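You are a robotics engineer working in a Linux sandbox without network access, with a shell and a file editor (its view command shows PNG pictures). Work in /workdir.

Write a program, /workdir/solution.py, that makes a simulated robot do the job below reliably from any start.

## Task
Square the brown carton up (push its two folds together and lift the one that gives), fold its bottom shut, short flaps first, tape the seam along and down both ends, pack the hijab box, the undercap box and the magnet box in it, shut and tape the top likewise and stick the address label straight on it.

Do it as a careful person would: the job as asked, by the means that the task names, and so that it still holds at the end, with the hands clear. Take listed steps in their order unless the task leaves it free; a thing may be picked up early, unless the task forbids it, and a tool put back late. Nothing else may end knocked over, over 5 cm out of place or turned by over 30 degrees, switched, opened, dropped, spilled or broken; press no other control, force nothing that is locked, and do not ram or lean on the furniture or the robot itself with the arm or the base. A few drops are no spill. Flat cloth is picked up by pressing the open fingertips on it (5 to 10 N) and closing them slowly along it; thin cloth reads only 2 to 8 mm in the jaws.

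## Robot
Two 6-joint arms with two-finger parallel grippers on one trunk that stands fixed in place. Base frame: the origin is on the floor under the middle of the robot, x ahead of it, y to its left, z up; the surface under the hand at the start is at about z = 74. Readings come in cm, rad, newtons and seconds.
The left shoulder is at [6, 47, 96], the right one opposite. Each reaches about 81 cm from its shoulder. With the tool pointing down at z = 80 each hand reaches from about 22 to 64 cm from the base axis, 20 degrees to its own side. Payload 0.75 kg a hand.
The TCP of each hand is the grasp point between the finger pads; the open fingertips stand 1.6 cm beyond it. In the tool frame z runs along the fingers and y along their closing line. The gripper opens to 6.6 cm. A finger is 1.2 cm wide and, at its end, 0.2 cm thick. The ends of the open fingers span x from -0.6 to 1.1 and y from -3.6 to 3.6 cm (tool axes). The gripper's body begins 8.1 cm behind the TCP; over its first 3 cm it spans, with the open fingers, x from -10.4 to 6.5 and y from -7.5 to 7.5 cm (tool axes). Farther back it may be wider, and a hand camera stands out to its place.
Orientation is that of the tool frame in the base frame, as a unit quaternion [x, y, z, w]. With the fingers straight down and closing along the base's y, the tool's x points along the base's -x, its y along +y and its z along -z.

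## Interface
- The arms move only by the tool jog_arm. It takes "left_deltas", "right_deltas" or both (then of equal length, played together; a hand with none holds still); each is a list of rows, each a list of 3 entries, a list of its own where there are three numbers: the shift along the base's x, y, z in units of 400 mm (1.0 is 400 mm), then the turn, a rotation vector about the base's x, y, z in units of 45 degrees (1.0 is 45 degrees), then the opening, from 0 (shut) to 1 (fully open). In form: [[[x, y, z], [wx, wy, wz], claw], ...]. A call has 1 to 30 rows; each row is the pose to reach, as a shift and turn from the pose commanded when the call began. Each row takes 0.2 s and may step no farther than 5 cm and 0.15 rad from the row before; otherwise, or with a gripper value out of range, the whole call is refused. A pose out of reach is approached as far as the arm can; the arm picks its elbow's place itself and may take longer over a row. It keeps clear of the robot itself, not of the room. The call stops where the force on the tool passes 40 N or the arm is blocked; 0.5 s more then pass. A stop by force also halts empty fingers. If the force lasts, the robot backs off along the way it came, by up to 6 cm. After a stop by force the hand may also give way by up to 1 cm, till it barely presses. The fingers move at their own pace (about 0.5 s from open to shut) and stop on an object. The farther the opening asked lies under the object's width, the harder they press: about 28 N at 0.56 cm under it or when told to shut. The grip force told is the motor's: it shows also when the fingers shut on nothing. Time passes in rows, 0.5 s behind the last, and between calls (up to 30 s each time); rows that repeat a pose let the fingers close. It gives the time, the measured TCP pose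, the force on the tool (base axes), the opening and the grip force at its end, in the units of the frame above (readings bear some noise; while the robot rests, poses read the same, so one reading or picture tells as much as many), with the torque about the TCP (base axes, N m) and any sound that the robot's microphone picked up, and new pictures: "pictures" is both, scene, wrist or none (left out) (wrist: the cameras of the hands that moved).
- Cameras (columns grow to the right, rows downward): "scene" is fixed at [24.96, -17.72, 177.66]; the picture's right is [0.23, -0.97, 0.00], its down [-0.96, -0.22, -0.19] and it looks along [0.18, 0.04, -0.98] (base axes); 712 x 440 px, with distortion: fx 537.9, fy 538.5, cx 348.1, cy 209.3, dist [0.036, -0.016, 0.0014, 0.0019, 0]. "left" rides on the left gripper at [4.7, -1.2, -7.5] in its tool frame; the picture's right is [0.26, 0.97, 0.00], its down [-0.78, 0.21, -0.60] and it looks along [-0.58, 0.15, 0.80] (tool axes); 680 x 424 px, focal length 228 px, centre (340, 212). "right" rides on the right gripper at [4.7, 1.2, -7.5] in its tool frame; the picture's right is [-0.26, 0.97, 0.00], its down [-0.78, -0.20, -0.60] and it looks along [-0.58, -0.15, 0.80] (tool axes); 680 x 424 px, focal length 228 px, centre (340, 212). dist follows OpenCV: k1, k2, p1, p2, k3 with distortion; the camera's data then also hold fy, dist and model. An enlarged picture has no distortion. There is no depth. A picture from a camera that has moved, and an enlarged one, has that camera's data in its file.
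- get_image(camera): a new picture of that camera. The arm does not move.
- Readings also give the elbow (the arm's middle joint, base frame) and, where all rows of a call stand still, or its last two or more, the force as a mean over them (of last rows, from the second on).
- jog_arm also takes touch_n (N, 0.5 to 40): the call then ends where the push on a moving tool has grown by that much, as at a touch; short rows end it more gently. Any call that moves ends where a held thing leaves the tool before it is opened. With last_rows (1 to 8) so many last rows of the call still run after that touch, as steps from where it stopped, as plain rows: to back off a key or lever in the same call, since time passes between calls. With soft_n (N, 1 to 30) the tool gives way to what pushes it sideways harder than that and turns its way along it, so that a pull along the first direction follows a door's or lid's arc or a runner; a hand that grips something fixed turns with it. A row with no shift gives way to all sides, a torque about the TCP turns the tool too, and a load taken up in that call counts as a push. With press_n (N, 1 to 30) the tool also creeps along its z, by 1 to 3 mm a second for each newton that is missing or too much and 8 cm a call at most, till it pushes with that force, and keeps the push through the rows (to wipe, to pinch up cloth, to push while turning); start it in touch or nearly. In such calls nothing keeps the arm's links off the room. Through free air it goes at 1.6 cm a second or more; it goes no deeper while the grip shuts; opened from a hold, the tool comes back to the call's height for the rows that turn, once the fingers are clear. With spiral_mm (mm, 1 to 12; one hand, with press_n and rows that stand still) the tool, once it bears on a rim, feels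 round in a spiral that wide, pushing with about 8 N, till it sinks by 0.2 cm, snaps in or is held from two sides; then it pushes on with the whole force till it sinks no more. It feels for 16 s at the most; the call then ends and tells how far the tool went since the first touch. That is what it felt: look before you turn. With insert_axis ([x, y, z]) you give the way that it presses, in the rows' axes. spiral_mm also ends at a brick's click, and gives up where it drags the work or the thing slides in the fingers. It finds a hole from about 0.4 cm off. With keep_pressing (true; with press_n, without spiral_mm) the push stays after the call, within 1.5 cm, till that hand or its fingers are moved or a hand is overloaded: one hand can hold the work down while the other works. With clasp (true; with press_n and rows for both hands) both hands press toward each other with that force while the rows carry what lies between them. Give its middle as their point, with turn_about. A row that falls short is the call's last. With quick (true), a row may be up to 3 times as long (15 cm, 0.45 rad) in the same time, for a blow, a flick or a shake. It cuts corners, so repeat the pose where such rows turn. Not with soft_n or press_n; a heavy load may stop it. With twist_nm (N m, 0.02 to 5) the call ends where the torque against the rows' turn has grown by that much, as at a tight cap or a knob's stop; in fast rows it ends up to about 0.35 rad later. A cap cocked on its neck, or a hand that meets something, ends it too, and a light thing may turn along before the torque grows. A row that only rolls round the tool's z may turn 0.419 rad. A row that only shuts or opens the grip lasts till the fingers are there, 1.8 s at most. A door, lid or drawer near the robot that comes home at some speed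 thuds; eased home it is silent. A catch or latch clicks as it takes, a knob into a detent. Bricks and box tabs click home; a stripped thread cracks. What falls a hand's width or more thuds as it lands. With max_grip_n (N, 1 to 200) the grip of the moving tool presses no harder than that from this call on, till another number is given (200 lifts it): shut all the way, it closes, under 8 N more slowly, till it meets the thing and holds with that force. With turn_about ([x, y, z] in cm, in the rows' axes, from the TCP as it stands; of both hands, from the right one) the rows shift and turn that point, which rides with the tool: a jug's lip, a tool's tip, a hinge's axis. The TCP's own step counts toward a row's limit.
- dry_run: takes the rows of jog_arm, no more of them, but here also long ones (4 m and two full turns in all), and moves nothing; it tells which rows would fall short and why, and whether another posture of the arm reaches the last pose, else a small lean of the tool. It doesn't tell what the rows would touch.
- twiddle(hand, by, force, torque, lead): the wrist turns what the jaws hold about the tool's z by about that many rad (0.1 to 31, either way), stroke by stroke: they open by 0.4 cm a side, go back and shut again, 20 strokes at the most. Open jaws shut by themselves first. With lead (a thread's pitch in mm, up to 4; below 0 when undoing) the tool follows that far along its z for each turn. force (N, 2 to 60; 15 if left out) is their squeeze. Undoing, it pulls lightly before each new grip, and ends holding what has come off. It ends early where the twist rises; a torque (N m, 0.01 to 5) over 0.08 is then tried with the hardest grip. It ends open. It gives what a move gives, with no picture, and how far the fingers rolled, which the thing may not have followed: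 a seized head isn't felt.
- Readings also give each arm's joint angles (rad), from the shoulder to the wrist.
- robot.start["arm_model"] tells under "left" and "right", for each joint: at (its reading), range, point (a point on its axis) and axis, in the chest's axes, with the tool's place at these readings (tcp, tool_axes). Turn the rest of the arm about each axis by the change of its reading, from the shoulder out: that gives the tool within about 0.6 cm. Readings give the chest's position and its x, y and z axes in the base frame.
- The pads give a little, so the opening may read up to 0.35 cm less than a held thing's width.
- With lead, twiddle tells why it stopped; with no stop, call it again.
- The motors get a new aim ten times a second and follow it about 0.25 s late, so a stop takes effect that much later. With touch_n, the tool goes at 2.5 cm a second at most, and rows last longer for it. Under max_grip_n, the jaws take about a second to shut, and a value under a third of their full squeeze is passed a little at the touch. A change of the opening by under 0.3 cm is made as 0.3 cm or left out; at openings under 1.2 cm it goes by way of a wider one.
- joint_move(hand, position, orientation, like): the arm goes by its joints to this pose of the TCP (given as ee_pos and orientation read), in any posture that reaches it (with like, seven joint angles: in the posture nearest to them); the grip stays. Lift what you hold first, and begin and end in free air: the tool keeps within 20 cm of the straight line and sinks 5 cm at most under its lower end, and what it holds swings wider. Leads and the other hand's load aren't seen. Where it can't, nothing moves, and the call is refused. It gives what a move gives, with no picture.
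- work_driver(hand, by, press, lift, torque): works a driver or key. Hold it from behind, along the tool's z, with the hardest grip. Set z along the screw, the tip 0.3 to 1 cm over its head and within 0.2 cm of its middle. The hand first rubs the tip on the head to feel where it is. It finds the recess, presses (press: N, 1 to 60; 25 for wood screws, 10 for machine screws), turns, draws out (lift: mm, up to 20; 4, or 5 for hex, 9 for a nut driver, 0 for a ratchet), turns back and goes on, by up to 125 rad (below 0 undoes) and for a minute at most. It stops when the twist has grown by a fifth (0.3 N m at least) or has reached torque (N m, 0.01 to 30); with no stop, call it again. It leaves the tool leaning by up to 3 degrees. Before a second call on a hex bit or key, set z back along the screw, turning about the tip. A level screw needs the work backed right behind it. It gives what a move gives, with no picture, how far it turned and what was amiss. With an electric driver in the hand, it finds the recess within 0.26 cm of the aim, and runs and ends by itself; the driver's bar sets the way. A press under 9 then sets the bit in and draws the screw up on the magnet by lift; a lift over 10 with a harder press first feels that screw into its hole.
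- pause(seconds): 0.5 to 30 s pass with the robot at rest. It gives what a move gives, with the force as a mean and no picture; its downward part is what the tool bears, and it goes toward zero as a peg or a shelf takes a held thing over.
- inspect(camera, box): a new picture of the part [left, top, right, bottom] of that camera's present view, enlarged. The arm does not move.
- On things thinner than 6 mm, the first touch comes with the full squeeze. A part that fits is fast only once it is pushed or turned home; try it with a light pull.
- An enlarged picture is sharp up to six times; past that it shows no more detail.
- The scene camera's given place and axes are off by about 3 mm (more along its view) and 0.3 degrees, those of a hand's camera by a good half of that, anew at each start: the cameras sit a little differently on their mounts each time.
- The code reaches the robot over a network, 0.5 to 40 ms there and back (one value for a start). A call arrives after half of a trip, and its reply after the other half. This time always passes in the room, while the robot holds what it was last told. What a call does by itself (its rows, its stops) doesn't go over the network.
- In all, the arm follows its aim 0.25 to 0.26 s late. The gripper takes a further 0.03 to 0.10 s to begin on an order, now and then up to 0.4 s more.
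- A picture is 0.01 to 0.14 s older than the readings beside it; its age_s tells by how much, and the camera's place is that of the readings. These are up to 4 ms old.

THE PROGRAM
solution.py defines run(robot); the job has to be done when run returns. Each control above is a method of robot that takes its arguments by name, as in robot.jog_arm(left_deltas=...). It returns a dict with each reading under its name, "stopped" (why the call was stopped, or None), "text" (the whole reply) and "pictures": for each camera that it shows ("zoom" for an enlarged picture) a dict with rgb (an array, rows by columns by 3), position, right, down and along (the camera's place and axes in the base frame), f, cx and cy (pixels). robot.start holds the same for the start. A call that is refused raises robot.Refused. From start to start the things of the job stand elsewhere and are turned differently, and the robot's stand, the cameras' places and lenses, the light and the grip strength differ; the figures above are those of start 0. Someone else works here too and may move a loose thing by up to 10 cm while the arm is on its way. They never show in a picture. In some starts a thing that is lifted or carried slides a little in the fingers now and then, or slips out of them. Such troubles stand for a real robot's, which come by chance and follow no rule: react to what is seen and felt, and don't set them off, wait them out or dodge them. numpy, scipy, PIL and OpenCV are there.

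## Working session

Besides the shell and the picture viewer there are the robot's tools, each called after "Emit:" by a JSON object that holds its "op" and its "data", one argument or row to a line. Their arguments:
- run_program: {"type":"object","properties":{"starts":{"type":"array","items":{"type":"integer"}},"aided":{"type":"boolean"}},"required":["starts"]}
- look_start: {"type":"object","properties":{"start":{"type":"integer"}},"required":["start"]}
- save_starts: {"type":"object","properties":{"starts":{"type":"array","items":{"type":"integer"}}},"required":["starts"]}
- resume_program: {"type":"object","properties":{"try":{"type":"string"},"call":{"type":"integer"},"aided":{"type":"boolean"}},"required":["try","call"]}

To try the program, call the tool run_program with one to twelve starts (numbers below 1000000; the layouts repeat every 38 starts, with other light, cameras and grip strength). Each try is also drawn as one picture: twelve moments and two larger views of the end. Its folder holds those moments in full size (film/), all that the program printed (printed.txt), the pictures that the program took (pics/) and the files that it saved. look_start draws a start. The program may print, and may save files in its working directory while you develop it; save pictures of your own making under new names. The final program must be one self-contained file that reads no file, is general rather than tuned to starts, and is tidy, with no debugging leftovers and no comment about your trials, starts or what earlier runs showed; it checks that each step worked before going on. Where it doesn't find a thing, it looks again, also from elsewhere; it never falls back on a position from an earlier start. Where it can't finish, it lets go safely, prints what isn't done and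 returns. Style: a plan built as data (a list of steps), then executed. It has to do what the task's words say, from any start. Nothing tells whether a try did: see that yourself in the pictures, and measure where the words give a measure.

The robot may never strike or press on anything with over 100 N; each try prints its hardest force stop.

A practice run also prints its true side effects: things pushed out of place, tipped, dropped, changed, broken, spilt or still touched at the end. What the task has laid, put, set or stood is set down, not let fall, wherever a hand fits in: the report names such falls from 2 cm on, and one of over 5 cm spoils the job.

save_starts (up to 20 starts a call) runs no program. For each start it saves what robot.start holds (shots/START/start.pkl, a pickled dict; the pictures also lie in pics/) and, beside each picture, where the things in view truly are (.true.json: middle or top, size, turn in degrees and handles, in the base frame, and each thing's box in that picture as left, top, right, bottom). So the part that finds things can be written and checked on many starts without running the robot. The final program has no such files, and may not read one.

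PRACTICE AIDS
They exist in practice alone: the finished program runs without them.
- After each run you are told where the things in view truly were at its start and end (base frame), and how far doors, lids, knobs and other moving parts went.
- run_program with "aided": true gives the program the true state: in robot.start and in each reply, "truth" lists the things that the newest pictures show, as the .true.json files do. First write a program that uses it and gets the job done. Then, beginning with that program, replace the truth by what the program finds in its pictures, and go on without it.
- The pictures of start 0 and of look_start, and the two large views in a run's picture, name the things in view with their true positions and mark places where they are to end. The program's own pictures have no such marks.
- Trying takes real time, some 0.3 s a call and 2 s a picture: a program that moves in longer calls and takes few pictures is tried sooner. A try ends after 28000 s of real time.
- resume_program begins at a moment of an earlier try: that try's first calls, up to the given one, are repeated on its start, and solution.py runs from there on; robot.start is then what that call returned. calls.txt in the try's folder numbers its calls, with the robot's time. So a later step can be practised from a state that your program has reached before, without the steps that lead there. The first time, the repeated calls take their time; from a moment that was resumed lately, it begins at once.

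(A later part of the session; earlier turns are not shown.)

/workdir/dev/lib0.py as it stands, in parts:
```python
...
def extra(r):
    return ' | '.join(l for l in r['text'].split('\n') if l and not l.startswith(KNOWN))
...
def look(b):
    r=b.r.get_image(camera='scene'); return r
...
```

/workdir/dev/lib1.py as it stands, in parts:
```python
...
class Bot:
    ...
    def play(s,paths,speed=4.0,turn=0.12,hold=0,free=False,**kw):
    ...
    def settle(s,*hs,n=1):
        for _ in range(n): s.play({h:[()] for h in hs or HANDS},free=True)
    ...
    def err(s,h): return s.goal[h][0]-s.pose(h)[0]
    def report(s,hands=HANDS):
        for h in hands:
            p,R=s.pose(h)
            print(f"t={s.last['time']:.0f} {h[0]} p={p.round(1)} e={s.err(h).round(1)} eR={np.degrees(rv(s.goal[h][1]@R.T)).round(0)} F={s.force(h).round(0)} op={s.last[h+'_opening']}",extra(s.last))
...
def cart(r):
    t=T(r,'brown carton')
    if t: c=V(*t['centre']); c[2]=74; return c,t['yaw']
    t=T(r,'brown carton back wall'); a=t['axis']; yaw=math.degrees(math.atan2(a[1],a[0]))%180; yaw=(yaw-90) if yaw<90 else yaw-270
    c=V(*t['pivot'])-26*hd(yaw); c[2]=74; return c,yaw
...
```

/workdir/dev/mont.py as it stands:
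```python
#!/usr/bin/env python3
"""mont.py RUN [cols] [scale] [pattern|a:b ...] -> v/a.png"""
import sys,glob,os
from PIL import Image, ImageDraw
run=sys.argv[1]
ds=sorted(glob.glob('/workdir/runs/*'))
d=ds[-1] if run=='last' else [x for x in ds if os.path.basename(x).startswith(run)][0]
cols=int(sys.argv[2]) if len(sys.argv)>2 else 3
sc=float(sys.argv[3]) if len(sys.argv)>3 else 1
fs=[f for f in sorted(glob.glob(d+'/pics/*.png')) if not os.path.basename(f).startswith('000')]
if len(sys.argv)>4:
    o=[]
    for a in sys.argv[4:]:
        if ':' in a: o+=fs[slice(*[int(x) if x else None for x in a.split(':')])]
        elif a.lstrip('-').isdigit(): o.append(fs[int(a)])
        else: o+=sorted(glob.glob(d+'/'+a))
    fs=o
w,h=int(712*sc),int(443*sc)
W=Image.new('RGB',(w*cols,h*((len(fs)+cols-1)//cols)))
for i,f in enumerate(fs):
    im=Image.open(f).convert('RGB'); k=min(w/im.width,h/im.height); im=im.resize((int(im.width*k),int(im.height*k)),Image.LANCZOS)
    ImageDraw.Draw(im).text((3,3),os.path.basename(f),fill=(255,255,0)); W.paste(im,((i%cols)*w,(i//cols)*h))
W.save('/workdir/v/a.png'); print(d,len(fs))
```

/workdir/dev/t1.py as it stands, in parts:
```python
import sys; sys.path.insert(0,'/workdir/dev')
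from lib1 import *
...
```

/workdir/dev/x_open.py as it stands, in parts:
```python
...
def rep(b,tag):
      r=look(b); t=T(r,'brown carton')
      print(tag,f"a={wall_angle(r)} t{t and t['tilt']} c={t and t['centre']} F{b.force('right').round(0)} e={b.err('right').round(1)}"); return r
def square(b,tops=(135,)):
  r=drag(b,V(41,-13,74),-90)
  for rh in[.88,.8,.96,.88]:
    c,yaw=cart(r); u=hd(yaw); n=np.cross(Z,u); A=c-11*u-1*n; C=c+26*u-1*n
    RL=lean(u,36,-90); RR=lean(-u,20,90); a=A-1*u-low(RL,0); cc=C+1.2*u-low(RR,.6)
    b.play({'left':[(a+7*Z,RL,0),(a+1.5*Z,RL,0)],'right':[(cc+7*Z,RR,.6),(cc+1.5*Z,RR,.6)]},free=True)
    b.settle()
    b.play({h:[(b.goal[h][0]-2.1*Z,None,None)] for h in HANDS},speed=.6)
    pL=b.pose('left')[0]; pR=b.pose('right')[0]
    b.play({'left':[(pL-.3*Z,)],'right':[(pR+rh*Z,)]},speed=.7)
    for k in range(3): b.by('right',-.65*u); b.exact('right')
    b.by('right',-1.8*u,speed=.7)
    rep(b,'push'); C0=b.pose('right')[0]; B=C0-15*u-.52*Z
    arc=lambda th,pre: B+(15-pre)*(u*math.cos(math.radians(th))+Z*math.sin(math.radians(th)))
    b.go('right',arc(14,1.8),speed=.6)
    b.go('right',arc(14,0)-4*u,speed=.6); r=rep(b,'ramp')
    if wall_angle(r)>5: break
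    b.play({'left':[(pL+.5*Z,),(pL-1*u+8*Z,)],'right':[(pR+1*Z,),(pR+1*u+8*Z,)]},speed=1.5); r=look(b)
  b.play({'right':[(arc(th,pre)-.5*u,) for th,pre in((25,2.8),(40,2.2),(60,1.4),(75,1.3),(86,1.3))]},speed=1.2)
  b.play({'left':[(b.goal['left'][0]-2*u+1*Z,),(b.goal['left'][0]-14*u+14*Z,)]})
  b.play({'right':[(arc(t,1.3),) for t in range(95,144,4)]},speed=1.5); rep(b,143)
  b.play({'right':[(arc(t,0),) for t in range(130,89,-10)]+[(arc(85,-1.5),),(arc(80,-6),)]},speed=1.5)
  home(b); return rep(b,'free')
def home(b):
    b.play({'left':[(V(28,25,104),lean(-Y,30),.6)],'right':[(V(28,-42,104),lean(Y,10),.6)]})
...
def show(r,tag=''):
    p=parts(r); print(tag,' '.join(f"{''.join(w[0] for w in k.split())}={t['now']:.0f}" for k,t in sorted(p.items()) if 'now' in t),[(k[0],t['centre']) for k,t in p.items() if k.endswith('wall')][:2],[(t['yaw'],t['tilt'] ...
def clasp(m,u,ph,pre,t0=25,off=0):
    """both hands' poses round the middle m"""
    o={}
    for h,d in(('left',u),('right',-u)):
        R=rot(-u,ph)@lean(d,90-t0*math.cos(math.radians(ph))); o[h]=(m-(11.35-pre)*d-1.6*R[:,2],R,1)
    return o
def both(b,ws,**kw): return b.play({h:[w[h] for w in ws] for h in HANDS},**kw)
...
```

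View /workdir/runs/028_start22/film.png

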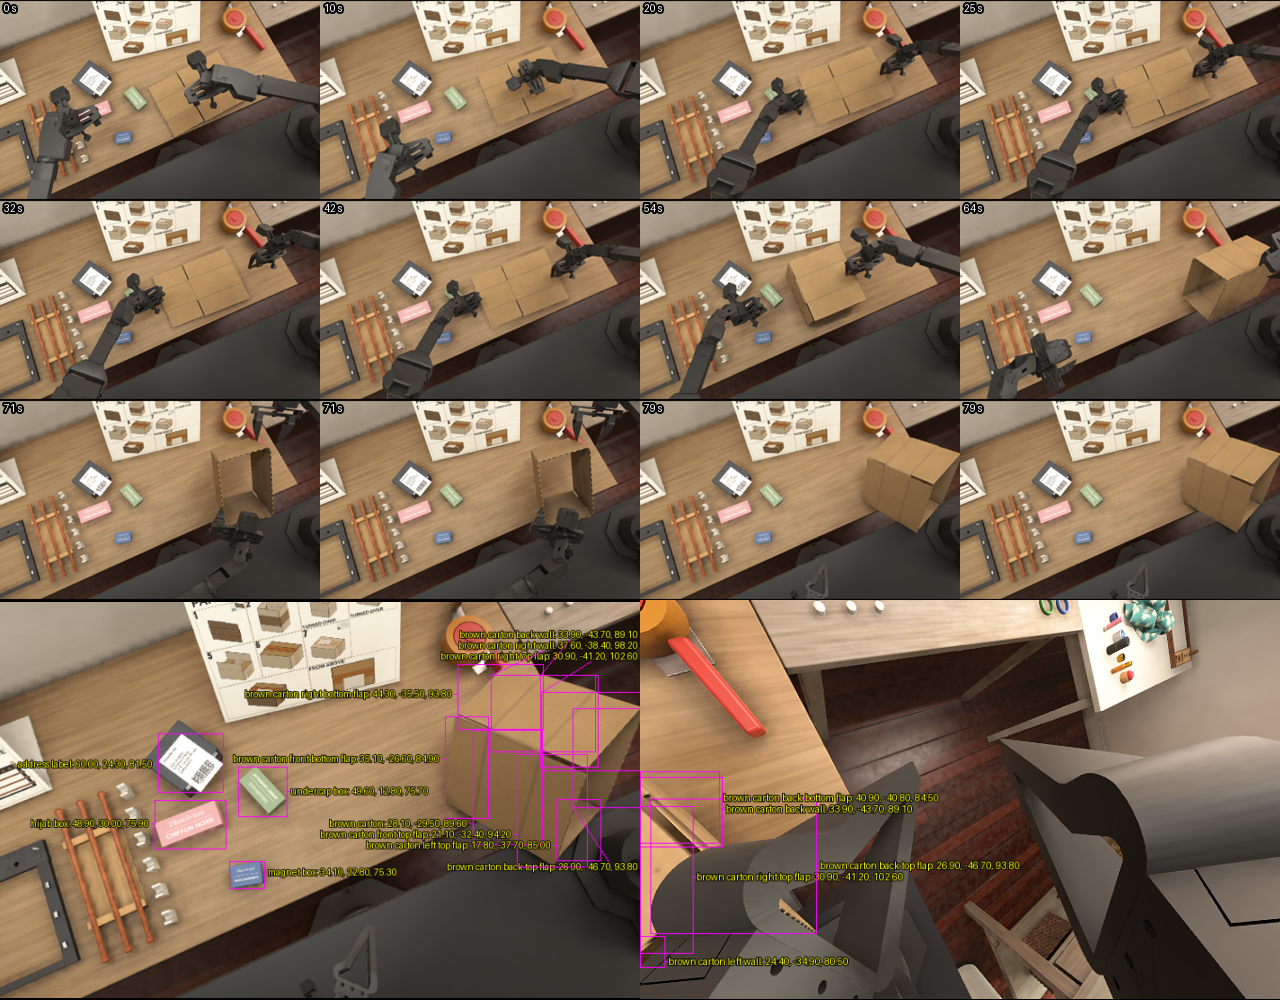

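```bash
cd /workdir; python3 - <<'E'
s=open('dev/x_open.py').read()
a=s.index("  b.play({'right':[(arc(t,1.3),) for t in range(95,144,4)]}"); e=s.index("def home")
s=s[:a]+'''  b.play({'right':[(arc(t,1.3),) for t in range(95,134,4)]+[(arc(134,1.2),)]},speed=1.5); rep(b,134)
  b.last=b.r.pause(seconds=30); rep(b,'held')
  b.play({'right':[(arc(t,0),) for t in range(130,89,-10)]+[(arc(85,-1.5),),(arc(80,-6),)]},speed=1.5)
  rep(b,'free'); b.last=b.r.pause(seconds=20)
  home(b); return rep(b,'free')
'''+s[e:]
open('dev/x_open.py','w').write(s)
E
```

```text
(no output)
```

Emit:
{"op": "run_program", "data": {
  "starts": [22],
  "aided": true
}}

```text
start 22: the program ran to its end; ended at 112 s after 44 calls; force stops 0; side effects: none; picture: runs/029_start22/film.png
truly, at the start (base frame, cm): brown carton middle [38.6, -7.2, 74.2], turned -85.0 degrees; hijab box middle [48.9, 30.0, 75.9], turned -92.0 degrees; brown carton inside top [34.2, -7.5, 81.8], turned -85.0 degrees; undercap box middle [47.6, 11.6, 75.7], turned 17.0 degrees; magnet box middle [34.1, 22.8, 75.3], turned -104.0 degrees; address label middle [60.0, 24.3, 81.5], turned -60.0 degrees; rung bracket middle [38.3, 40.5, 76.1], turned -90.0 degrees; brown carton left bottom flap middle [29.9, -4.4, 74.8], turned to 0.0 degrees (shut 90.0, open 0.0); brown carton front bottom flap middle [29.8, -7.9, 74.2], turned to 0.0 degrees (shut 90.0, open 0.0); rung bracket middle [44.1, 40.5, 76.1], turned -86.0 degrees; brown carton left wall middle [38.4, -3.7, 74.8], turned to 2.0 degrees (shut 90.0, open 0.0); rung bracket middle [32.5, 40.5, 76.1], turned -94.0 degrees; rung bracket middle [49.9, 40.5, 76.1], turned -94.0 degrees; brown carton back bottom flap middle [31.0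, -22.8, 75.1], turned to 0.0 degrees (shut 90.0, open 0.0); brown carton back wall middle [39.9, -22.1, 75.1], turned to 178.0 degrees (shut 90.0, open 0.0); rung middle [46.5, 45.7, 75.9], turned 0.0 degrees
truly, at the end (base frame, cm): brown carton middle [42.6, 3.4, 74.2], turned -105.0 degrees; hijab box middle [48.9, 30.0, 75.9], turned -92.0 degrees; undercap box middle [48.7, 16.0, 75.7], turned -15.0 degrees; magnet box middle [34.1, 22.8, 75.3], turned -104.0 degrees; address label middle [60.0, 24.3, 81.5], turned -60.0 degrees; brown carton left bottom flap middle [36.1, 12.3, 80.7], turned to -0.0 degrees (shut 90.0, open 0.0); brown carton left wall middle [44.3, 10.1, 80.7], turned to 55.8 degrees (shut 90.0, open 0.0); brown carton back bottom flap middle [31.8, -2.5, 87.0], turned to 0.0 degrees (shut 90.0, open 0.0); rung bracket middle [32.5, 40.5, 76.1], turned -94.0 degrees; rung bracket middle [38.3, 40.5, 76.1], turned -90.0 degrees; brown carton back wall middle [40.4, -4.8, 87.0], turned to 124.2 degrees (shut 90.0, open 0.0); brown carton front bottom flap middle [34.0, 5.6, 74.2], turned to 0.1 degrees (shut 90.0, open 0.0); rung bracket middle [44.1, 40.5, 76.1], turned -86.0 degrees; brown carton left top flap middle [52.5, 8.0, 80.7], turned to -0.0 degrees (shut 90.0, open 0.0); brown carton right wall middle [38.7, -11.5, 80.5], turned to 55.8 degrees (shut 90.0, open 0.0); rung bracket middle [49.9, 40.5, 76.1], turned -94.0 degrees
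truly, parts that move: brown carton left bottom flap turns from 90 (shut) to 0 (open) degrees: 0 at the start, 0 to 0 on the way, -0 at the end; brown carton front bottom flap turns from 90 (shut) to 0 (open) degrees: 0 at the start, 0 to 0.1 on the way, 0.1 at the end; brown carton left wall turns from 90 (shut) to 0 (open) degrees: 2 at the start, 2 to 135 on the way, 55.8 at the end; brown carton back bottom flap turns from 90 (shut) to 0 (open) degrees: 0 at the start, 0 to 0 on the way, 0 at the end; brown carton back wall turns from 90 (shut) to 0 (open) degrees: 178 at the start, 45 to 178 on the way, 124.2 at the end; brown carton back top flap turns from 90 (shut) to 0 (open) degrees: 0 at the start, 0 to 0 on the way, 0 at the end; brown carton front top flap turns from 90 (shut) to 0 (open) degrees: 0 at the start, 0 to 0.1 on the way, 0.1 at the end; brown carton left top flap turns from 90 (shut) to 0 (open) degrees: 0 at the start, 0 to 0 on the way, -0 at the end
push a=2.0 t0 c=[41.0, -10.6, 74.2] F[-8. -9.  8.] e=[-0.3  1.3 -0. ]
ramp a=12.5 t0 c=[41.5, -10.0, 74.2] F[ -0. -16.  -5.] e=[-0.9  3.3  0.3]
134 a=135.0 t0 c=[42.0, -12.3, 74.2] F[-12. -12.  18.] e=[-0.8  0.2 -1. ]
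held a=135.0 t0 c=[42.2, -12.1, 74.2] F[-4. -6. 16.] e=[-0.9 -0.1 -1. ]
free a=92.5 t0 c=[41.6, -12.4, 74.2] F[ 2.  2. -8.] e=[-0.5  0.4  0.3]
free a=92.5 t0 c=[41.6, -12.4, 74.2] F[8. 1. 4.] e=[-0.6  0.5 -0.8]
t=98 l p=[43.   0.1 82.2] e=[-1.6 -1.5  0.4] eR=[-0.  0. -2.] F=[-8. 16.  5.] op=6.58 
t=98 r p=[ 42.7 -25.3  82.1] e=[-0.9  1.9  0.4] eR=[ 1. -0.  2.] F=[  4. -10.  -2.] op=6.59 
lift bbf=0 btf=0 bw=105 fbf=0 lbf=-0 ltf=-0 lw=75 rbf=0 rtf=0 rw=75 [('f', [41.0, -5.6, 74.2]), ('l', [40.9, 3.7, 81.7])] [(-89.0, 0)]
turned bbf=0 btf=0 bw=130 fbf=0 ftf=0 lbf=-0 ltf=-0 lw=50 rbf=0 rtf=0 [('f', [42.4, 0.3, 74.2]), ('l', [44.1, 6.3, 80.2])] [(-106.0, 0)]
t=104 l p=[39.   2.9 89.9] e=[-0.   0.3  0.4] eR=[-1. -0. -1.] F=[  9.  -5. -11.] op=6.59 
t=104 r p=[ 39.4 -19.4  90.1] e=[-0.4  0.2  0.2] eR=[ 0. -0.  3.] F=[  9.   1. -10.] op=6.58 
t=105 l p=[39.   2.9 86.6] e=[-0.   0.3 -0. ] eR=[-1. -0. -1.] F=[-5.  5.  6.] op=6.59 
t=105 r p=[ 39.2 -19.4  86.5] e=[-0.2  0.2  0. ] eR=[ 0. -0.  3.] F=[-7. -4.  8.] op=6.58 
let go bbf=0 btf=0 bw=134 fbf=0 ftf=0 lbf=-0 ltf=-0 lw=46 rbf=-0 rtf=0 [('f', [42.6, 3.4, 74.2]), ('l', [44.1, 9.1, 79.9])] [(-105.0, 0)]
 bbf=0 bw=124 fbf=0 lbf=-0 ltf=-0 lw=56 rw=56 [('f', [42.6, 3.4, 74.2]), ('l', [44.3, 10.1, 80.7])] [(-105.0, 0)]
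```

```bash
cd /workdir; ls runs/029*/film runs/029*/pics | tr '\n' ' '; tail -16 runs/029*/calls.txt | cut -c1-150; python3 dev/mont.py last 3 0.6 -5:
```

```text
runs/029_start22/film: 00_0s.png 01_10s.png 02_14s.png 03_23s.png 04_31s.png 05_65s.png 06_65s.png 07_89s.png 08_98s.png 09_104s.png 10_107s.png 11_112s.png  runs/029_start22/pics: 000_left.json 000_left.png 000_right.json 000_right.png 000_scene.json 000_scene.png 002_scene.json 002_scene.png 009_scene.json 009_scene.png 019_scene.json 019_scene.png 022_scene.json 022_scene.png 027_scene.json 027_scene.png 030_scene.json 030_scene.png 032_scene.json 032_scene.png 036_scene.json 036_scene.png 042_scene.json 042_scene.png 044_scene.json 044_scene.png 047_scene.json 047_scene.png 050_scene.json 050_scene.png 29 89.2 s pause
30 92.5 s jog_arm
31 92.5 s get_image
32 95.7 s jog_arm
33 96.4 s jog_arm
34 97.8 s jog_arm
35 99.7 s jog_arm
36 99.7 s get_image
37 103.9 s jog_arm
38 103.9 s get_image
39 105.2 s jog_arm
40 106.6 s jog_arm
41 106.6 s get_image
42 110.0 s jog_arm
43 112.1 s jog_arm
44 112.1 s get_image
/workdir/runs/029_start22 5
```

View /workdir/v/a.png

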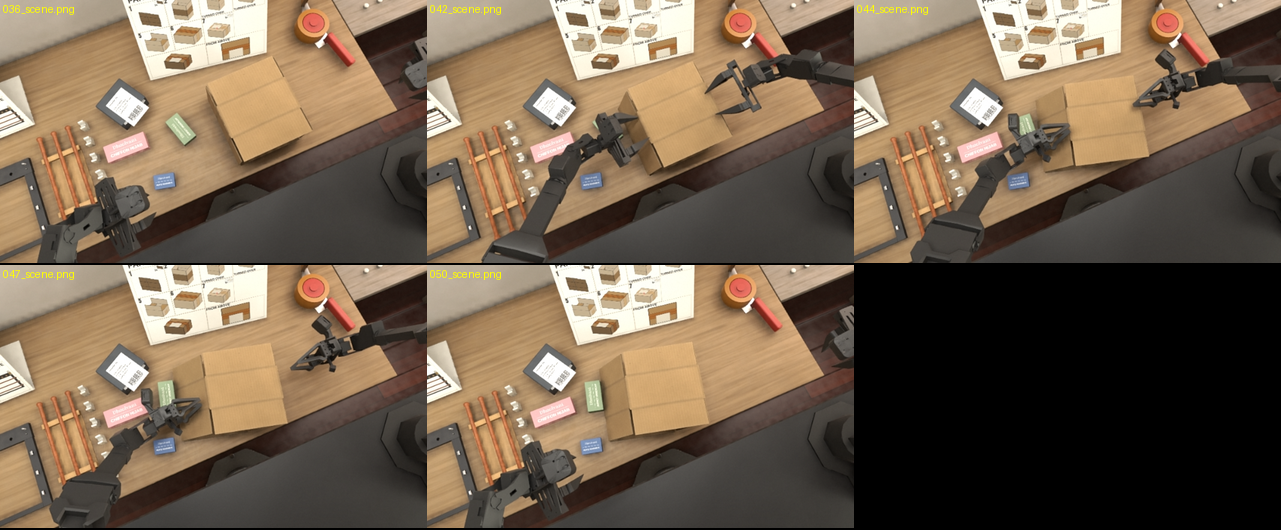

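```bash
cd /workdir; cat > solution.py <<'E'
import sys; sys.path.insert(0,'/workdir/dev')
from x_open import *
def run(robot):
    robot.start.update(robot.pause(seconds=.5))
    b=Bot(robot); r=look(b); c,yaw=cart(r); u=hd(yaw); m=c+7.85*Z
    both(b,[clasp(m+14*Z,u,0,-6),clasp(m,u,0,-2)],free=True); b.settle()
    for pre in(0,.6,1.2,1.8):
        both(b,[clasp(m,u,0,pre)],speed=1); show(look(b),pre)
    b.report()
    for k in range(1,6):
        both(b,[clasp(m+k*Z,u,0,1.8)],speed=1); show(look(b),k); print(b.err('left'),b.err('right'),extra(b.last))
E
```

```text
(no output)
```

Emit:
{"op": "resume_program", "data": {
  "try": "029_start22",
  "call": 31,
  "aided": true
}}

```text
start 22: the program ran to its end; ended at 105 s after 22 calls; force stops 0; side effects: swap carton right is still touched; swap carton left is still touched; swap carton right top is still touched; picture: runs/030_start22/film.png
truly, at the start (base frame, cm): brown carton middle [38.6, -7.2, 74.2], turned -85.0 degrees; hijab box middle [48.9, 30.0, 75.9], turned -92.0 degrees; brown carton inside top [34.2, -7.5, 81.8], turned -85.0 degrees; undercap box middle [47.6, 11.6, 75.7], turned 17.0 degrees; magnet box middle [34.1, 22.8, 75.3], turned -104.0 degrees; address label middle [60.0, 24.3, 81.5], turned -60.0 degrees; rung bracket middle [38.3, 40.5, 76.1], turned -90.0 degrees; brown carton left bottom flap middle [29.9, -4.4, 74.8], turned to 0.0 degrees (shut 90.0, open 0.0); brown carton front bottom flap middle [29.8, -7.9, 74.2], turned to 0.0 degrees (shut 90.0, open 0.0); rung bracket middle [44.1, 40.5, 76.1], turned -86.0 degrees; brown carton left wall middle [38.4, -3.7, 74.8], turned to 2.0 degrees (shut 90.0, open 0.0); rung bracket middle [32.5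, 40.5, 76.1], turned -94.0 degrees; rung bracket middle [49.9, 40.5, 76.1], turned -94.0 degrees; brown carton back bottom flap middle [31.0, -22.8, 75.1], turned to 0.0 degrees (shut 90.0, open 0.0); brown carton back wall middle [39.9, -22.1, 75.1], turned to 178.0 degrees (shut 90.0, open 0.0); rung middle [46.5, 45.7, 75.9], turned 0.0 degrees
truly, at the end (base frame, cm): brown carton middle [41.6, -12.2, 74.2], turned -90.0 degrees; hijab box middle [48.9, 30.0, 75.9], turned -92.0 degrees; undercap box middle [47.6, 11.6, 75.7], turned 17.0 degrees; magnet box middle [34.1, 22.8, 75.3], turned -104.0 degrees; address label middle [60.0, 24.3, 81.5], turned -60.0 degrees; brown carton left wall middle [41.6, -1.1, 81.9], turned to 89.4 degrees (shut 90.0, open 0.0); brown carton right wall middle [41.6, -23.4, 81.9], turned to 89.4 degrees (shut 90.0, open 0.0); brown carton left top flap middle [50.1, -1.1, 81.9], turned to -0.0 degrees (shut 90.0, open 0.0); brown carton right top flap middle [50.1, -23.4, 81.8], turned to 0.0 degrees (shut 90.0, open 0.0); brown carton right bottom flap middle [33.1, -23.5, 81.8], turned to 0.0 degrees (shut 90.0, open 0.0); brown carton left bottom flap middle [33.1, -1.1, 81.9], turned to -0.0 degrees (shut 90.0, open 0.0); brown carton back wall middle [41.6, -12.3, 89.5], turned to 90.6 degrees (shut 90.0, open 0.0); brown carton back top flap middle [50.5, -12.3, 89.5], turned to 0.0 degrees (shut 90.0, open 0.0); brown carton back bottom flap middle [32.7, -12.3, 89.5], turned to 0.0 degrees (shut 90.0, open 0.0); brown carton front top flap middle [50.5, -12.2, 74.2], turned to 0.1 degrees (shut 90.0, open 0.0); brown carton front bottom flap middle [32.7, -12.2, 74.2], turned to 0.1 degrees (shut 90.0, open 0.0)
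truly, parts that move: brown carton left bottom flap turns from 90 (shut) to 0 (open) degrees: 0 at the start, 0 to 0 on the way, -0 at the end; brown carton front bottom flap turns from 90 (shut) to 0 (open) degrees: 0 at the start, 0 to 0.1 on the way, 0.1 at the end; brown carton left wall turns from 90 (shut) to 0 (open) degrees: 2 at the start, 2 to 135 on the way, 89.4 at the end; brown carton back bottom flap turns from 90 (shut) to 0 (open) degrees: 0 at the start, 0 to 0 on the way, 0 at the end; brown carton back wall turns from 90 (shut) to 0 (open) degrees: 178 at the start, 45 to 178 on the way, 90.6 at the end; brown carton back top flap turns from 90 (shut) to 0 (open) degrees: 0 at the start, 0 to 0 on the way, 0 at the end; brown carton front top flap turns from 90 (shut) to 0 (open) degrees: 0 at the start, 0 to 0.1 on the way, 0.1 at the end; brown carton left top flap turns from 90 (shut) to 0 (open) degrees: 0 at the start, 0 to 0 on the way, -0 at the end
0 bbf=0 btf=0 bw=90 ftf=0 lbf=-0 ltf=-0 lw=90 rbf=0 rtf=0 rw=90 [('f', [41.6, -12.4, 74.2]), ('r', [41.8, -23.5, 81.9])] [(-89.0, 0)]
0.6 bbf=0 btf=0 bw=90 ftf=0 lbf=-0 ltf=-0 lw=90 rbf=0 rtf=0 rw=90 [('f', [41.6, -12.3, 74.2]), ('r', [41.9, -23.5, 81.9])] [(-89.0, 0)]
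1.2 bbf=0 btf=0 bw=91 ftf=0 lbf=-0 ltf=-0 lw=89 rbf=0 rtf=0 rw=89 [('f', [41.6, -12.3, 74.2]), ('r', [41.7, -23.6, 81.9])] [(-89.0, 0)]
1.8 bbf=0 btf=0 bw=91 ftf=0 lbf=-0 ltf=-0 lw=89 rbf=0 rtf=0 rw=89 [('f', [41.5, -12.2, 74.2]), ('r', [41.5, -23.6, 81.9])] [(-90.0, 0)]
t=101 l p=[43.   0.1 82. ] e=[-1.5 -1.5  0.6] eR=[-1.  0. -2.] F=[-10.  17.   6.] op=6.58 
t=101 r p=[ 42.7 -25.2  82.2] e=[-0.9  1.8  0.3] eR=[1. 0. 2.] F=[ -8. -12.   6.] op=6.59 
1 bbf=0 btf=0 bw=91 ftf=0 lbf=-0 ltf=-0 lw=89 rbf=0 rtf=0 rw=89 [('f', [41.6, -12.2, 74.2]), ('r', [41.5, -23.5, 81.9])] [(-90.0, 0)]
[-1.53 -1.67  1.24] [-0.9   1.74  0.54] 
2 bbf=0 btf=0 bw=91 ftf=0 lbf=-0 ltf=-0 lw=89 rbf=0 rtf=0 rw=89 [('f', [41.6, -12.2, 74.2]), ('r', [41.5, -23.4, 81.9])] [(-90.0, 0)]
[-1.73 -1.66  1.11] [-1.02  1.71  0.47] 
3 bbf=0 btf=0 bw=91 ftf=0 lbf=-0 ltf=-0 lw=89 rbf=0 rtf=0 rw=89 [('f', [41.6, -12.2, 74.2]), ('r', [41.5, -23.4, 81.9])] [(-90.0, 0)]
[-1.78 -1.65  1.05] [-0.89  1.73  0.45] 
4 bbf=0 btf=0 bw=91 ftf=0 lbf=-0 ltf=-0 lw=89 rbf=0 rtf=0 rw=89 [('f', [41.6, -12.2, 74.2]), ('r', [41.6, -23.4, 81.9])] [(-90.0, 0)]
[-1.78 -1.63  1.2 ] [-0.82  1.73  0.42] 
5 bbf=0 btf=0 bw=91 ftf=0 lbf=-0 ltf=-0 lw=89 rbf=0 rtf=0 rw=89 [('f', [41.6, -12.2, 74.2]), ('l', [41.6, -1.1, 81.9])] [(-90.0, 0)]
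[-1.83 -1.62  1.26] [-0.95  1.72  0.29]
```

```bash
cd /workdir; ls; ls dev; cat dev/lib0.py dev/lib1.py
```

```text
dev
pics
runs
shots
solution.py
start0
v
__pycache__
fr.py
fr2.py
kin.py
layouts.py
lib0.py
lib1.py
mont.py
t1.py
x_open.py
import time, math, json
import numpy as np, cv2
from scipy.spatial.transform import Rotation as Rot, Slerp
np.set_printoptions(precision=2, suppress=True, linewidth=160)
X,Y,Z=np.eye(3)
def unit(v):
    v=np.asarray(v,float); return v/np.linalg.norm(v)
def rot(axis,deg): return Rot.from_rotvec(unit(axis)*math.radians(deg)).as_matrix()
def rv(R): return Rot.from_matrix(R).as_rotvec()
def frame(z,y):
    z=unit(z); y=np.asarray(y,float); y=unit(y-z*(y@z)); return np.column_stack([np.cross(y,z),y,z])
DOWN=frame(-Z,Y)
def V(*a): return np.array(a,float)

class Rob:
    def __init__(s,robot,cmd=None):
        s.r=robot; s.last=robot.start; s.cmd={}; s.grip={}
        for h in('left','right'):
            s.cmd[h]=s.pose(h); s.grip[h]=1.0 if s.last[h+'_opening']>6.4 else 0.0
        s.t0=time.time()
    def pose(s,h):
        return V(*s.last[h+'_ee_pos']),Rot.from_quat(s.last[h+'_orientation']).as_matrix()
    def force(s,h): return V(*s.last[h+'_contact_force'])
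    def play(s,paths,speed=3.0,turn=0.12,hold=0,verbose=True,**kw):
        """paths: hand -> list of (p,R,grip); all the same length; None keeps."""
        cur={h:(s.cmd[h][0],s.cmd[h][1],s.grip[h]) for h in paths}
        rows={h:[] for h in paths}
        n=len(next(iter(paths.values())))
        for i in range(n):
            tgt={}
            k=1
            for h in paths:
                w=list(paths[h][i])+[None]*3
                p=cur[h][0] if w[0] is None else V(*w[0]); R=cur[h][1] if w[1] is None else w[1]; g=cur[h][2] if w[2] is None else w[2]
                tgt[h]=(p,R,g)
                k=max(k,math.ceil(np.linalg.norm(p-cur[h][0])/speed-1e-6),math.ceil(np.linalg.norm(rv(R@cur[h][1].T))/turn-1e-6))
            for h in paths:
                p0,R0,g0=cur[h]; p,R,g=tgt[h]; d=rv(R@R0.T)
                for j in range(1,k+1):
                    rows[h].append((p0+(p-p0)*j/k,Rot.from_rotvec(d*j/k).as_matrix()@R0,g))
            cur=tgt
        for h in paths: rows[h]+= [rows[h][-1]]*hold
        N=len(next(iter(rows.values())))
        i=0
        while i<N:
            j=min(N,i+30)
            while any(np.linalg.norm(rv(rows[h][m][1]@s.cmd[h][1].T))>3.0 for h in paths for m in range(i,j)): j-=1
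            a={h+'_deltas':[[list((p-s.cmd[h][0])/40),list(rv(R@s.cmd[h][1].T)/(math.pi/4)),float(g)] for p,R,g in rows[h][i:j]] for h in paths}
            t=time.time()
            s.last=s.r.jog_arm(**a,**kw)
            for h in paths:
                s.cmd[h]=rows[h][j-1][:2]; s.grip[h]=rows[h][j-1][2]
            if s.last['stopped']:
                for h in paths: s.cmd[h]=s.pose(h)
            if verbose: s.report(paths,time.time()-t)
            if s.last['stopped']: return False
            i=j
        return True
    def report(s,hands,dt=0):
        for h in hands:
            p,R=s.pose(h)
            print(f"t={s.last['time']:.1f} ({dt:.1f}s) {h[0]} p={p} e={p-s.cmd[h][0]} eR={np.degrees(rv(R@s.cmd[h][1].T)).round(1)} F={s.force(h).round(1)} op={s.last[h+'_opening']}", (s.last['stopped'] or '')[:110], extra(s.last))
    def go(s,h,p=None,R=None,g=None,**kw): return s.play({h:[(p,R,g)]},**kw)
    def save(s,name='cmd.json'):
        json.dump({h:[s.cmd[h][0].tolist(),s.cmd[h][1].tolist(),s.grip[h]] for h in s.cmd},open(name,'w'))
    def load(s,name):
        d=json.load(open(name))
        for h in d: s.cmd[h]=(V(*d[h][0]),np.array(d[h][1])); s.grip[h]=d[h][2]
    def zoom(s,cam,pt,half):
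        """zoom picture round a world point"""
        c=s.cams[cam] if hasattr(s,'cams') else None
KNOWN=('time','left_','right_','chest','left joints allow','right joints allow','stop')
def extra(r):
    return ' | '.join(l for l in r['text'].split('\n') if l and not l.startswith(KNOWN))
def project(c,P):
    d=np.atleast_2d(P)-c['position']; z=d@c['along']; x=d@c['right']/z; y=d@c['down']/z
    if 'dist' in c:
        k1,k2,p1,p2,k3=c['dist']; r2=x*x+y*y; g=1+k1*r2+k2*r2**2+k3*r2**3
        x,y=x*g+2*p1*x*y+p2*(r2+2*x*x), y*g+p1*(r2+2*y*y)+2*p2*x*y
    return np.stack([c['cx']+c['f']*x,c['cy']+c.get('fy',c['f'])*y],-1)
def zoom_scene(robot,cam,pt,half):
    u,v=project(cam,V(*pt))[0]; r=cam['f']*half/((V(*pt)-cam['position'])@cam['along'])
    H,W=440,712
    box=[max(0,u-r*1.6),max(0,v-r),min(W,u+r*1.6),min(H,v+r)]
    return robot.inspect(camera='scene',box=[int(b) for b in box])
def truth(r,pre='brown'):
    for t in r.get('truth') or []:
        if pre in t['name']: print('   ',t['name'],{k:v for k,v in t.items() if k in('centre','yaw','tilt','now','top','foot_top_z')})
def walls(r):
    o=[]
    for t in r.get('truth') or []:
        if t['name']=='brown carton': o.append(f"C{t['centre']} yaw{t['yaw']} tilt{t['tilt']}")
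        elif 'brown' in t['name'] and 'now' in t: o.append(''.join(w[0].upper() if i==0 else w[0] for i,w in enumerate(t['name'].split()[2:])) .replace('f','',0)+f"={t['now']:.0f}")
    print('     ',' '.join(sorted(o)))
def lean(d,tilt,roll=0):
    """tool leaning its fingers toward d, natural roll (camera under)"""
    d=unit(d); z=-Z*math.cos(math.radians(tilt))+d*math.sin(math.radians(tilt))
    return frame(z,np.cross(Z,d))@rot(Z,roll)
def tip(p,R): return V(*p)-1.6*R[:,2]
def hd(deg): return V(math.cos(math.radians(deg)),math.sin(math.radians(deg)),0)
from kin import *
def T(r,name):
    for t in r.get('truth') or []:
        if t['name']==name: return t
def wall_angle(r):
    for t in r.get('truth') or []:
        if t['name'] in('brown carton left wall','brown carton right wall'): return t['now']
        if t['name']=='brown carton back wall': return 180-t['now']
CAM={'left':(V(4.7,-1.2,-7.5),V(.26,.97,0),V(-.78,.21,-.6),V(-.58,.15,.8)),'right':(V(4.7,1.2,-7.5),V(-.26,.97,0),V(-.78,-.2,-.6),V(-.58,-.15,.8))}
def wcam(b,h):
    p,R=b.pose(h); c=CAM[h]
    return dict(position=p+R@c[0],right=R@unit(c[1]),down=R@unit(c[2]),along=R@unit(c[3]),f=228.,cx=340.,cy=212.)
def zoom_wrist(b,h,pt,half):
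    u,v=project(wcam(b,h),V(*pt))[0]
    return b.r.inspect(camera=h,box=[int(max(0,u-half*1.6)),int(max(0,v-half)),int(min(680,u+half*1.6)),int(min(424,v+half))])
def look(b):
    r=b.r.get_image(camera='scene'); return r
def carton(r):
    t=T(r,'brown carton')
    if t: return V(*t['centre']),t['yaw'],t['tilt']
    t=T(r,'brown carton left wall')
    return None
def settle(b,hs,n=1):
    """hs: hand->target position; corrects the command by the measured error"""
    for _ in range(n):
        b.play({h:[(b.cmd[h][0]+np.clip(p-b.pose(h)[0],-1.5,1.5),None,None)] for h,p in hs.items()},verbose=False)
from lib0 import *
import pickle
DRAG=V(2.2,10,6,3.5,4,3)/1000; SAG=V(.5,-6,-3.5,0,0,0)/1000
HANDS=('left','right')
class Bot:
    def __init__(s,robot):
        s.r=robot; s.last=robot.start; s.goal={}; s.cmd={}; s.grip={}; s.q={}; s.drag={}; s.bias={}
        for h in HANDS:
            s.sync(h); s.grip[h]=min(1.,s.last[h+'_opening']/6.59)
        s.verbose=False
    def pose(s,h): return V(*s.last[h+'_ee_pos']),Rot.from_quat(s.last[h+'_orientation']).as_matrix()
    def tip(s,h): p,R=s.pose(h); return p+1.6*R[:,2]
    def force(s,h): return V(*s.last[h+'_contact_force'])
    def qm(s,h): return ik(h,*s.pose(h),joints(s.last,h))[0]
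    def sync(s,h):
        s.goal[h]=s.cmd[h]=s.pose(h); s.q[h]=s.qm(h); s.drag[h]=np.zeros(6); s.bias[h]=SAG.copy()
    def play(s,paths,speed=4.0,turn=0.12,hold=0,free=False,**kw):
        cur={h:(*s.goal[h],s.grip[h]) for h in paths}; rows={h:[] for h in paths}
        for i in range(len(next(iter(paths.values())))):
            tgt={}; k=1
            for h in paths:
                w=list(paths[h][i])+[None]*3
                tgt[h]=tuple(c if x is None else x for c,x in zip(cur[h],w))
                k=max(k,math.ceil(np.linalg.norm(tgt[h][0]-cur[h][0])/speed-1e-6),math.ceil(np.linalg.norm(rv(tgt[h][1]@cur[h][1].T))/turn-1e-6))
            for h in paths:
                p0,R0,g0=cur[h]; p,R,g=tgt[h]; d=rv(R@R0.T)
                rows[h]+=[(p0+(p-p0)*j/k,Rot.from_rotvec(d*j/k).as_matrix()@R0,g) for j in range(1,k+1)]
            cur=tgt
        for h in paths: rows[h]+=[rows[h][-1]]*hold
        N=len(next(iter(rows.values()))); i=0
        while i<N:
            a={h:[] for h in paths}; base=dict(s.cmd); j=i
            while j<N and len(a[h])<27 and all(np.linalg.norm(rv(rows[h][j][1]@base[h][1].T))<2.8 for h in paths):
                nxt={}
                for h in paths:
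                    p,R,g=rows[h][j]; q,slack=ik(h,p,R,s.q[h])
                    if slack<0 or (q<LO).any() or (q>HI).any(): s.warn(h,q,slack)
                    s.drag[h]=np.clip(s.drag[h]+(q-s.q[h])/.003,-1,1); s.q[h]=q
                    t=jac(h,q)@(DRAG*s.drag[h]+s.bias[h])
                    nxt[h]=(p+t[:3],Rot.from_rotvec(t[3:]).as_matrix()@R); s.goal[h]=(p,R); s.grip[h]=g
                k=max(max(math.ceil(np.linalg.norm(nxt[h][0]-s.cmd[h][0])/4.9),math.ceil(np.linalg.norm(rv(nxt[h][1]@s.cmd[h][1].T))/.148),1) for h in paths)
                for h in paths:
                    p0,R0=s.cmd[h]; d=rv(nxt[h][1]@R0.T)
                    for m in range(1,k+1):
                        p=p0+(nxt[h][0]-p0)*m/k; R=Rot.from_rotvec(d*m/k).as_matrix()@R0
                        a[h].append([((p-base[h][0])/40).tolist(),(rv(R@base[h][1].T)/(math.pi/4)).tolist(),float(s.grip[h])])
                    s.cmd[h]=nxt[h]
                j+=1
            s.last=s.r.jog_arm(**{h+'_deltas':a[h] for h in paths},**kw); i=j
            if s.last['stopped']:
                print('   STOP',s.last['stopped'][:150])
                for h in HANDS: s.sync(h)
                return False
            if s.verbose: s.report(paths)
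        if free:
            for h in paths:
                e=s.q[h]-s.qm(h); s.bias[h]=s.bias[h]+.8*np.clip(e,-.04,.04)
        return True
    def warn(s,h,q,slack):
        if getattr(s,'_w',None)!=s.last['time']: print('   WARN',h,q,round(slack,1)); s._w=s.last['time']
    def go(s,h,p=None,R=None,g=None,**kw): return s.play({h:[(p,R,g)]},**kw)
    def by(s,h,d,**kw): return s.go(h,s.goal[h][0]+d,**kw)
    def settle(s,*hs,n=1):
        for _ in range(n): s.play({h:[()] for h in hs or HANDS},free=True)
    def exact(s,h,axis=Z,tol=.06,n=8):
        for _ in range(n):
            e=s.err(h)@axis
            if abs(e)<tol: return True
            eq=np.r_[np.linalg.solve(jac(h,s.q[h])[:3,:3],e*axis),0,0,0]
            flip=(eq*s.drag[h]<0)&(np.abs(eq)>.001)
            s.drag[h]=np.where(flip,np.sign(eq)*.5,s.drag[h]); s.bias[h]=s.bias[h]+eq
            s.play({h:[()]})
        return False
    def err(s,h): return s.goal[h][0]-s.pose(h)[0]
    def report(s,hands=HANDS):
        for h in hands:
            p,R=s.pose(h)
            print(f"t={s.last['time']:.0f} {h[0]} p={p.round(1)} e={s.err(h).round(1)} eR={np.degrees(rv(s.goal[h][1]@R.T)).round(0)} F={s.force(h).round(0)} op={s.last[h+'_opening']}",extra(s.last))
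    def save(s,name='state.pkl'): pickle.dump((s.goal,s.cmd,s.grip,s.q,s.drag,s.bias),open(name,'wb'))
    def load(s,name): s.goal,s.cmd,s.grip,s.q,s.drag,s.bias=pickle.load(open(name,'rb'))

def low(R,g):
    o=[1.6*R[:,2]+s*g*3.3*R[:,1] for s in(1,-1)]
    return 1.6*R[:,2] if abs(R[2,1])<.05 else min(o,key=lambda v:v[2])
def cart(r):
    t=T(r,'brown carton')
    if t: c=V(*t['centre']); c[2]=74; return c,t['yaw']
    t=T(r,'brown carton back wall'); a=t['axis']; yaw=math.degrees(math.atan2(a[1],a[0]))%180; yaw=(yaw-90) if yaw<90 else yaw-270
    c=V(*t['pivot'])-26*hd(yaw); c[2]=74; return c,yaw
def drag(b,to,yaw2):
    b.play({'left':[(V(30,30,100),DOWN)],'right':[(V(28,-50,100),DOWN,1)]})
    c,yaw=cart(look(b)); m=c+7.5*hd(yaw); m2=to+7.5*hd(yaw2)
    R=lean(hd(yaw+180),0); R2=lean(hd(yaw2+180),0)
    b.play({'right':[(m+9*Z,R,1),(m+5*Z,R,1)]},free=True); b.go('right',m+2.2*Z,speed=.8)
    b.go('right',m2+2.2*Z,R2,speed=1,turn=.05); F=b.force('right'); b.by('right',8*Z)
    b.go('right',V(28,-50,100),DOWN); return look(b)
```

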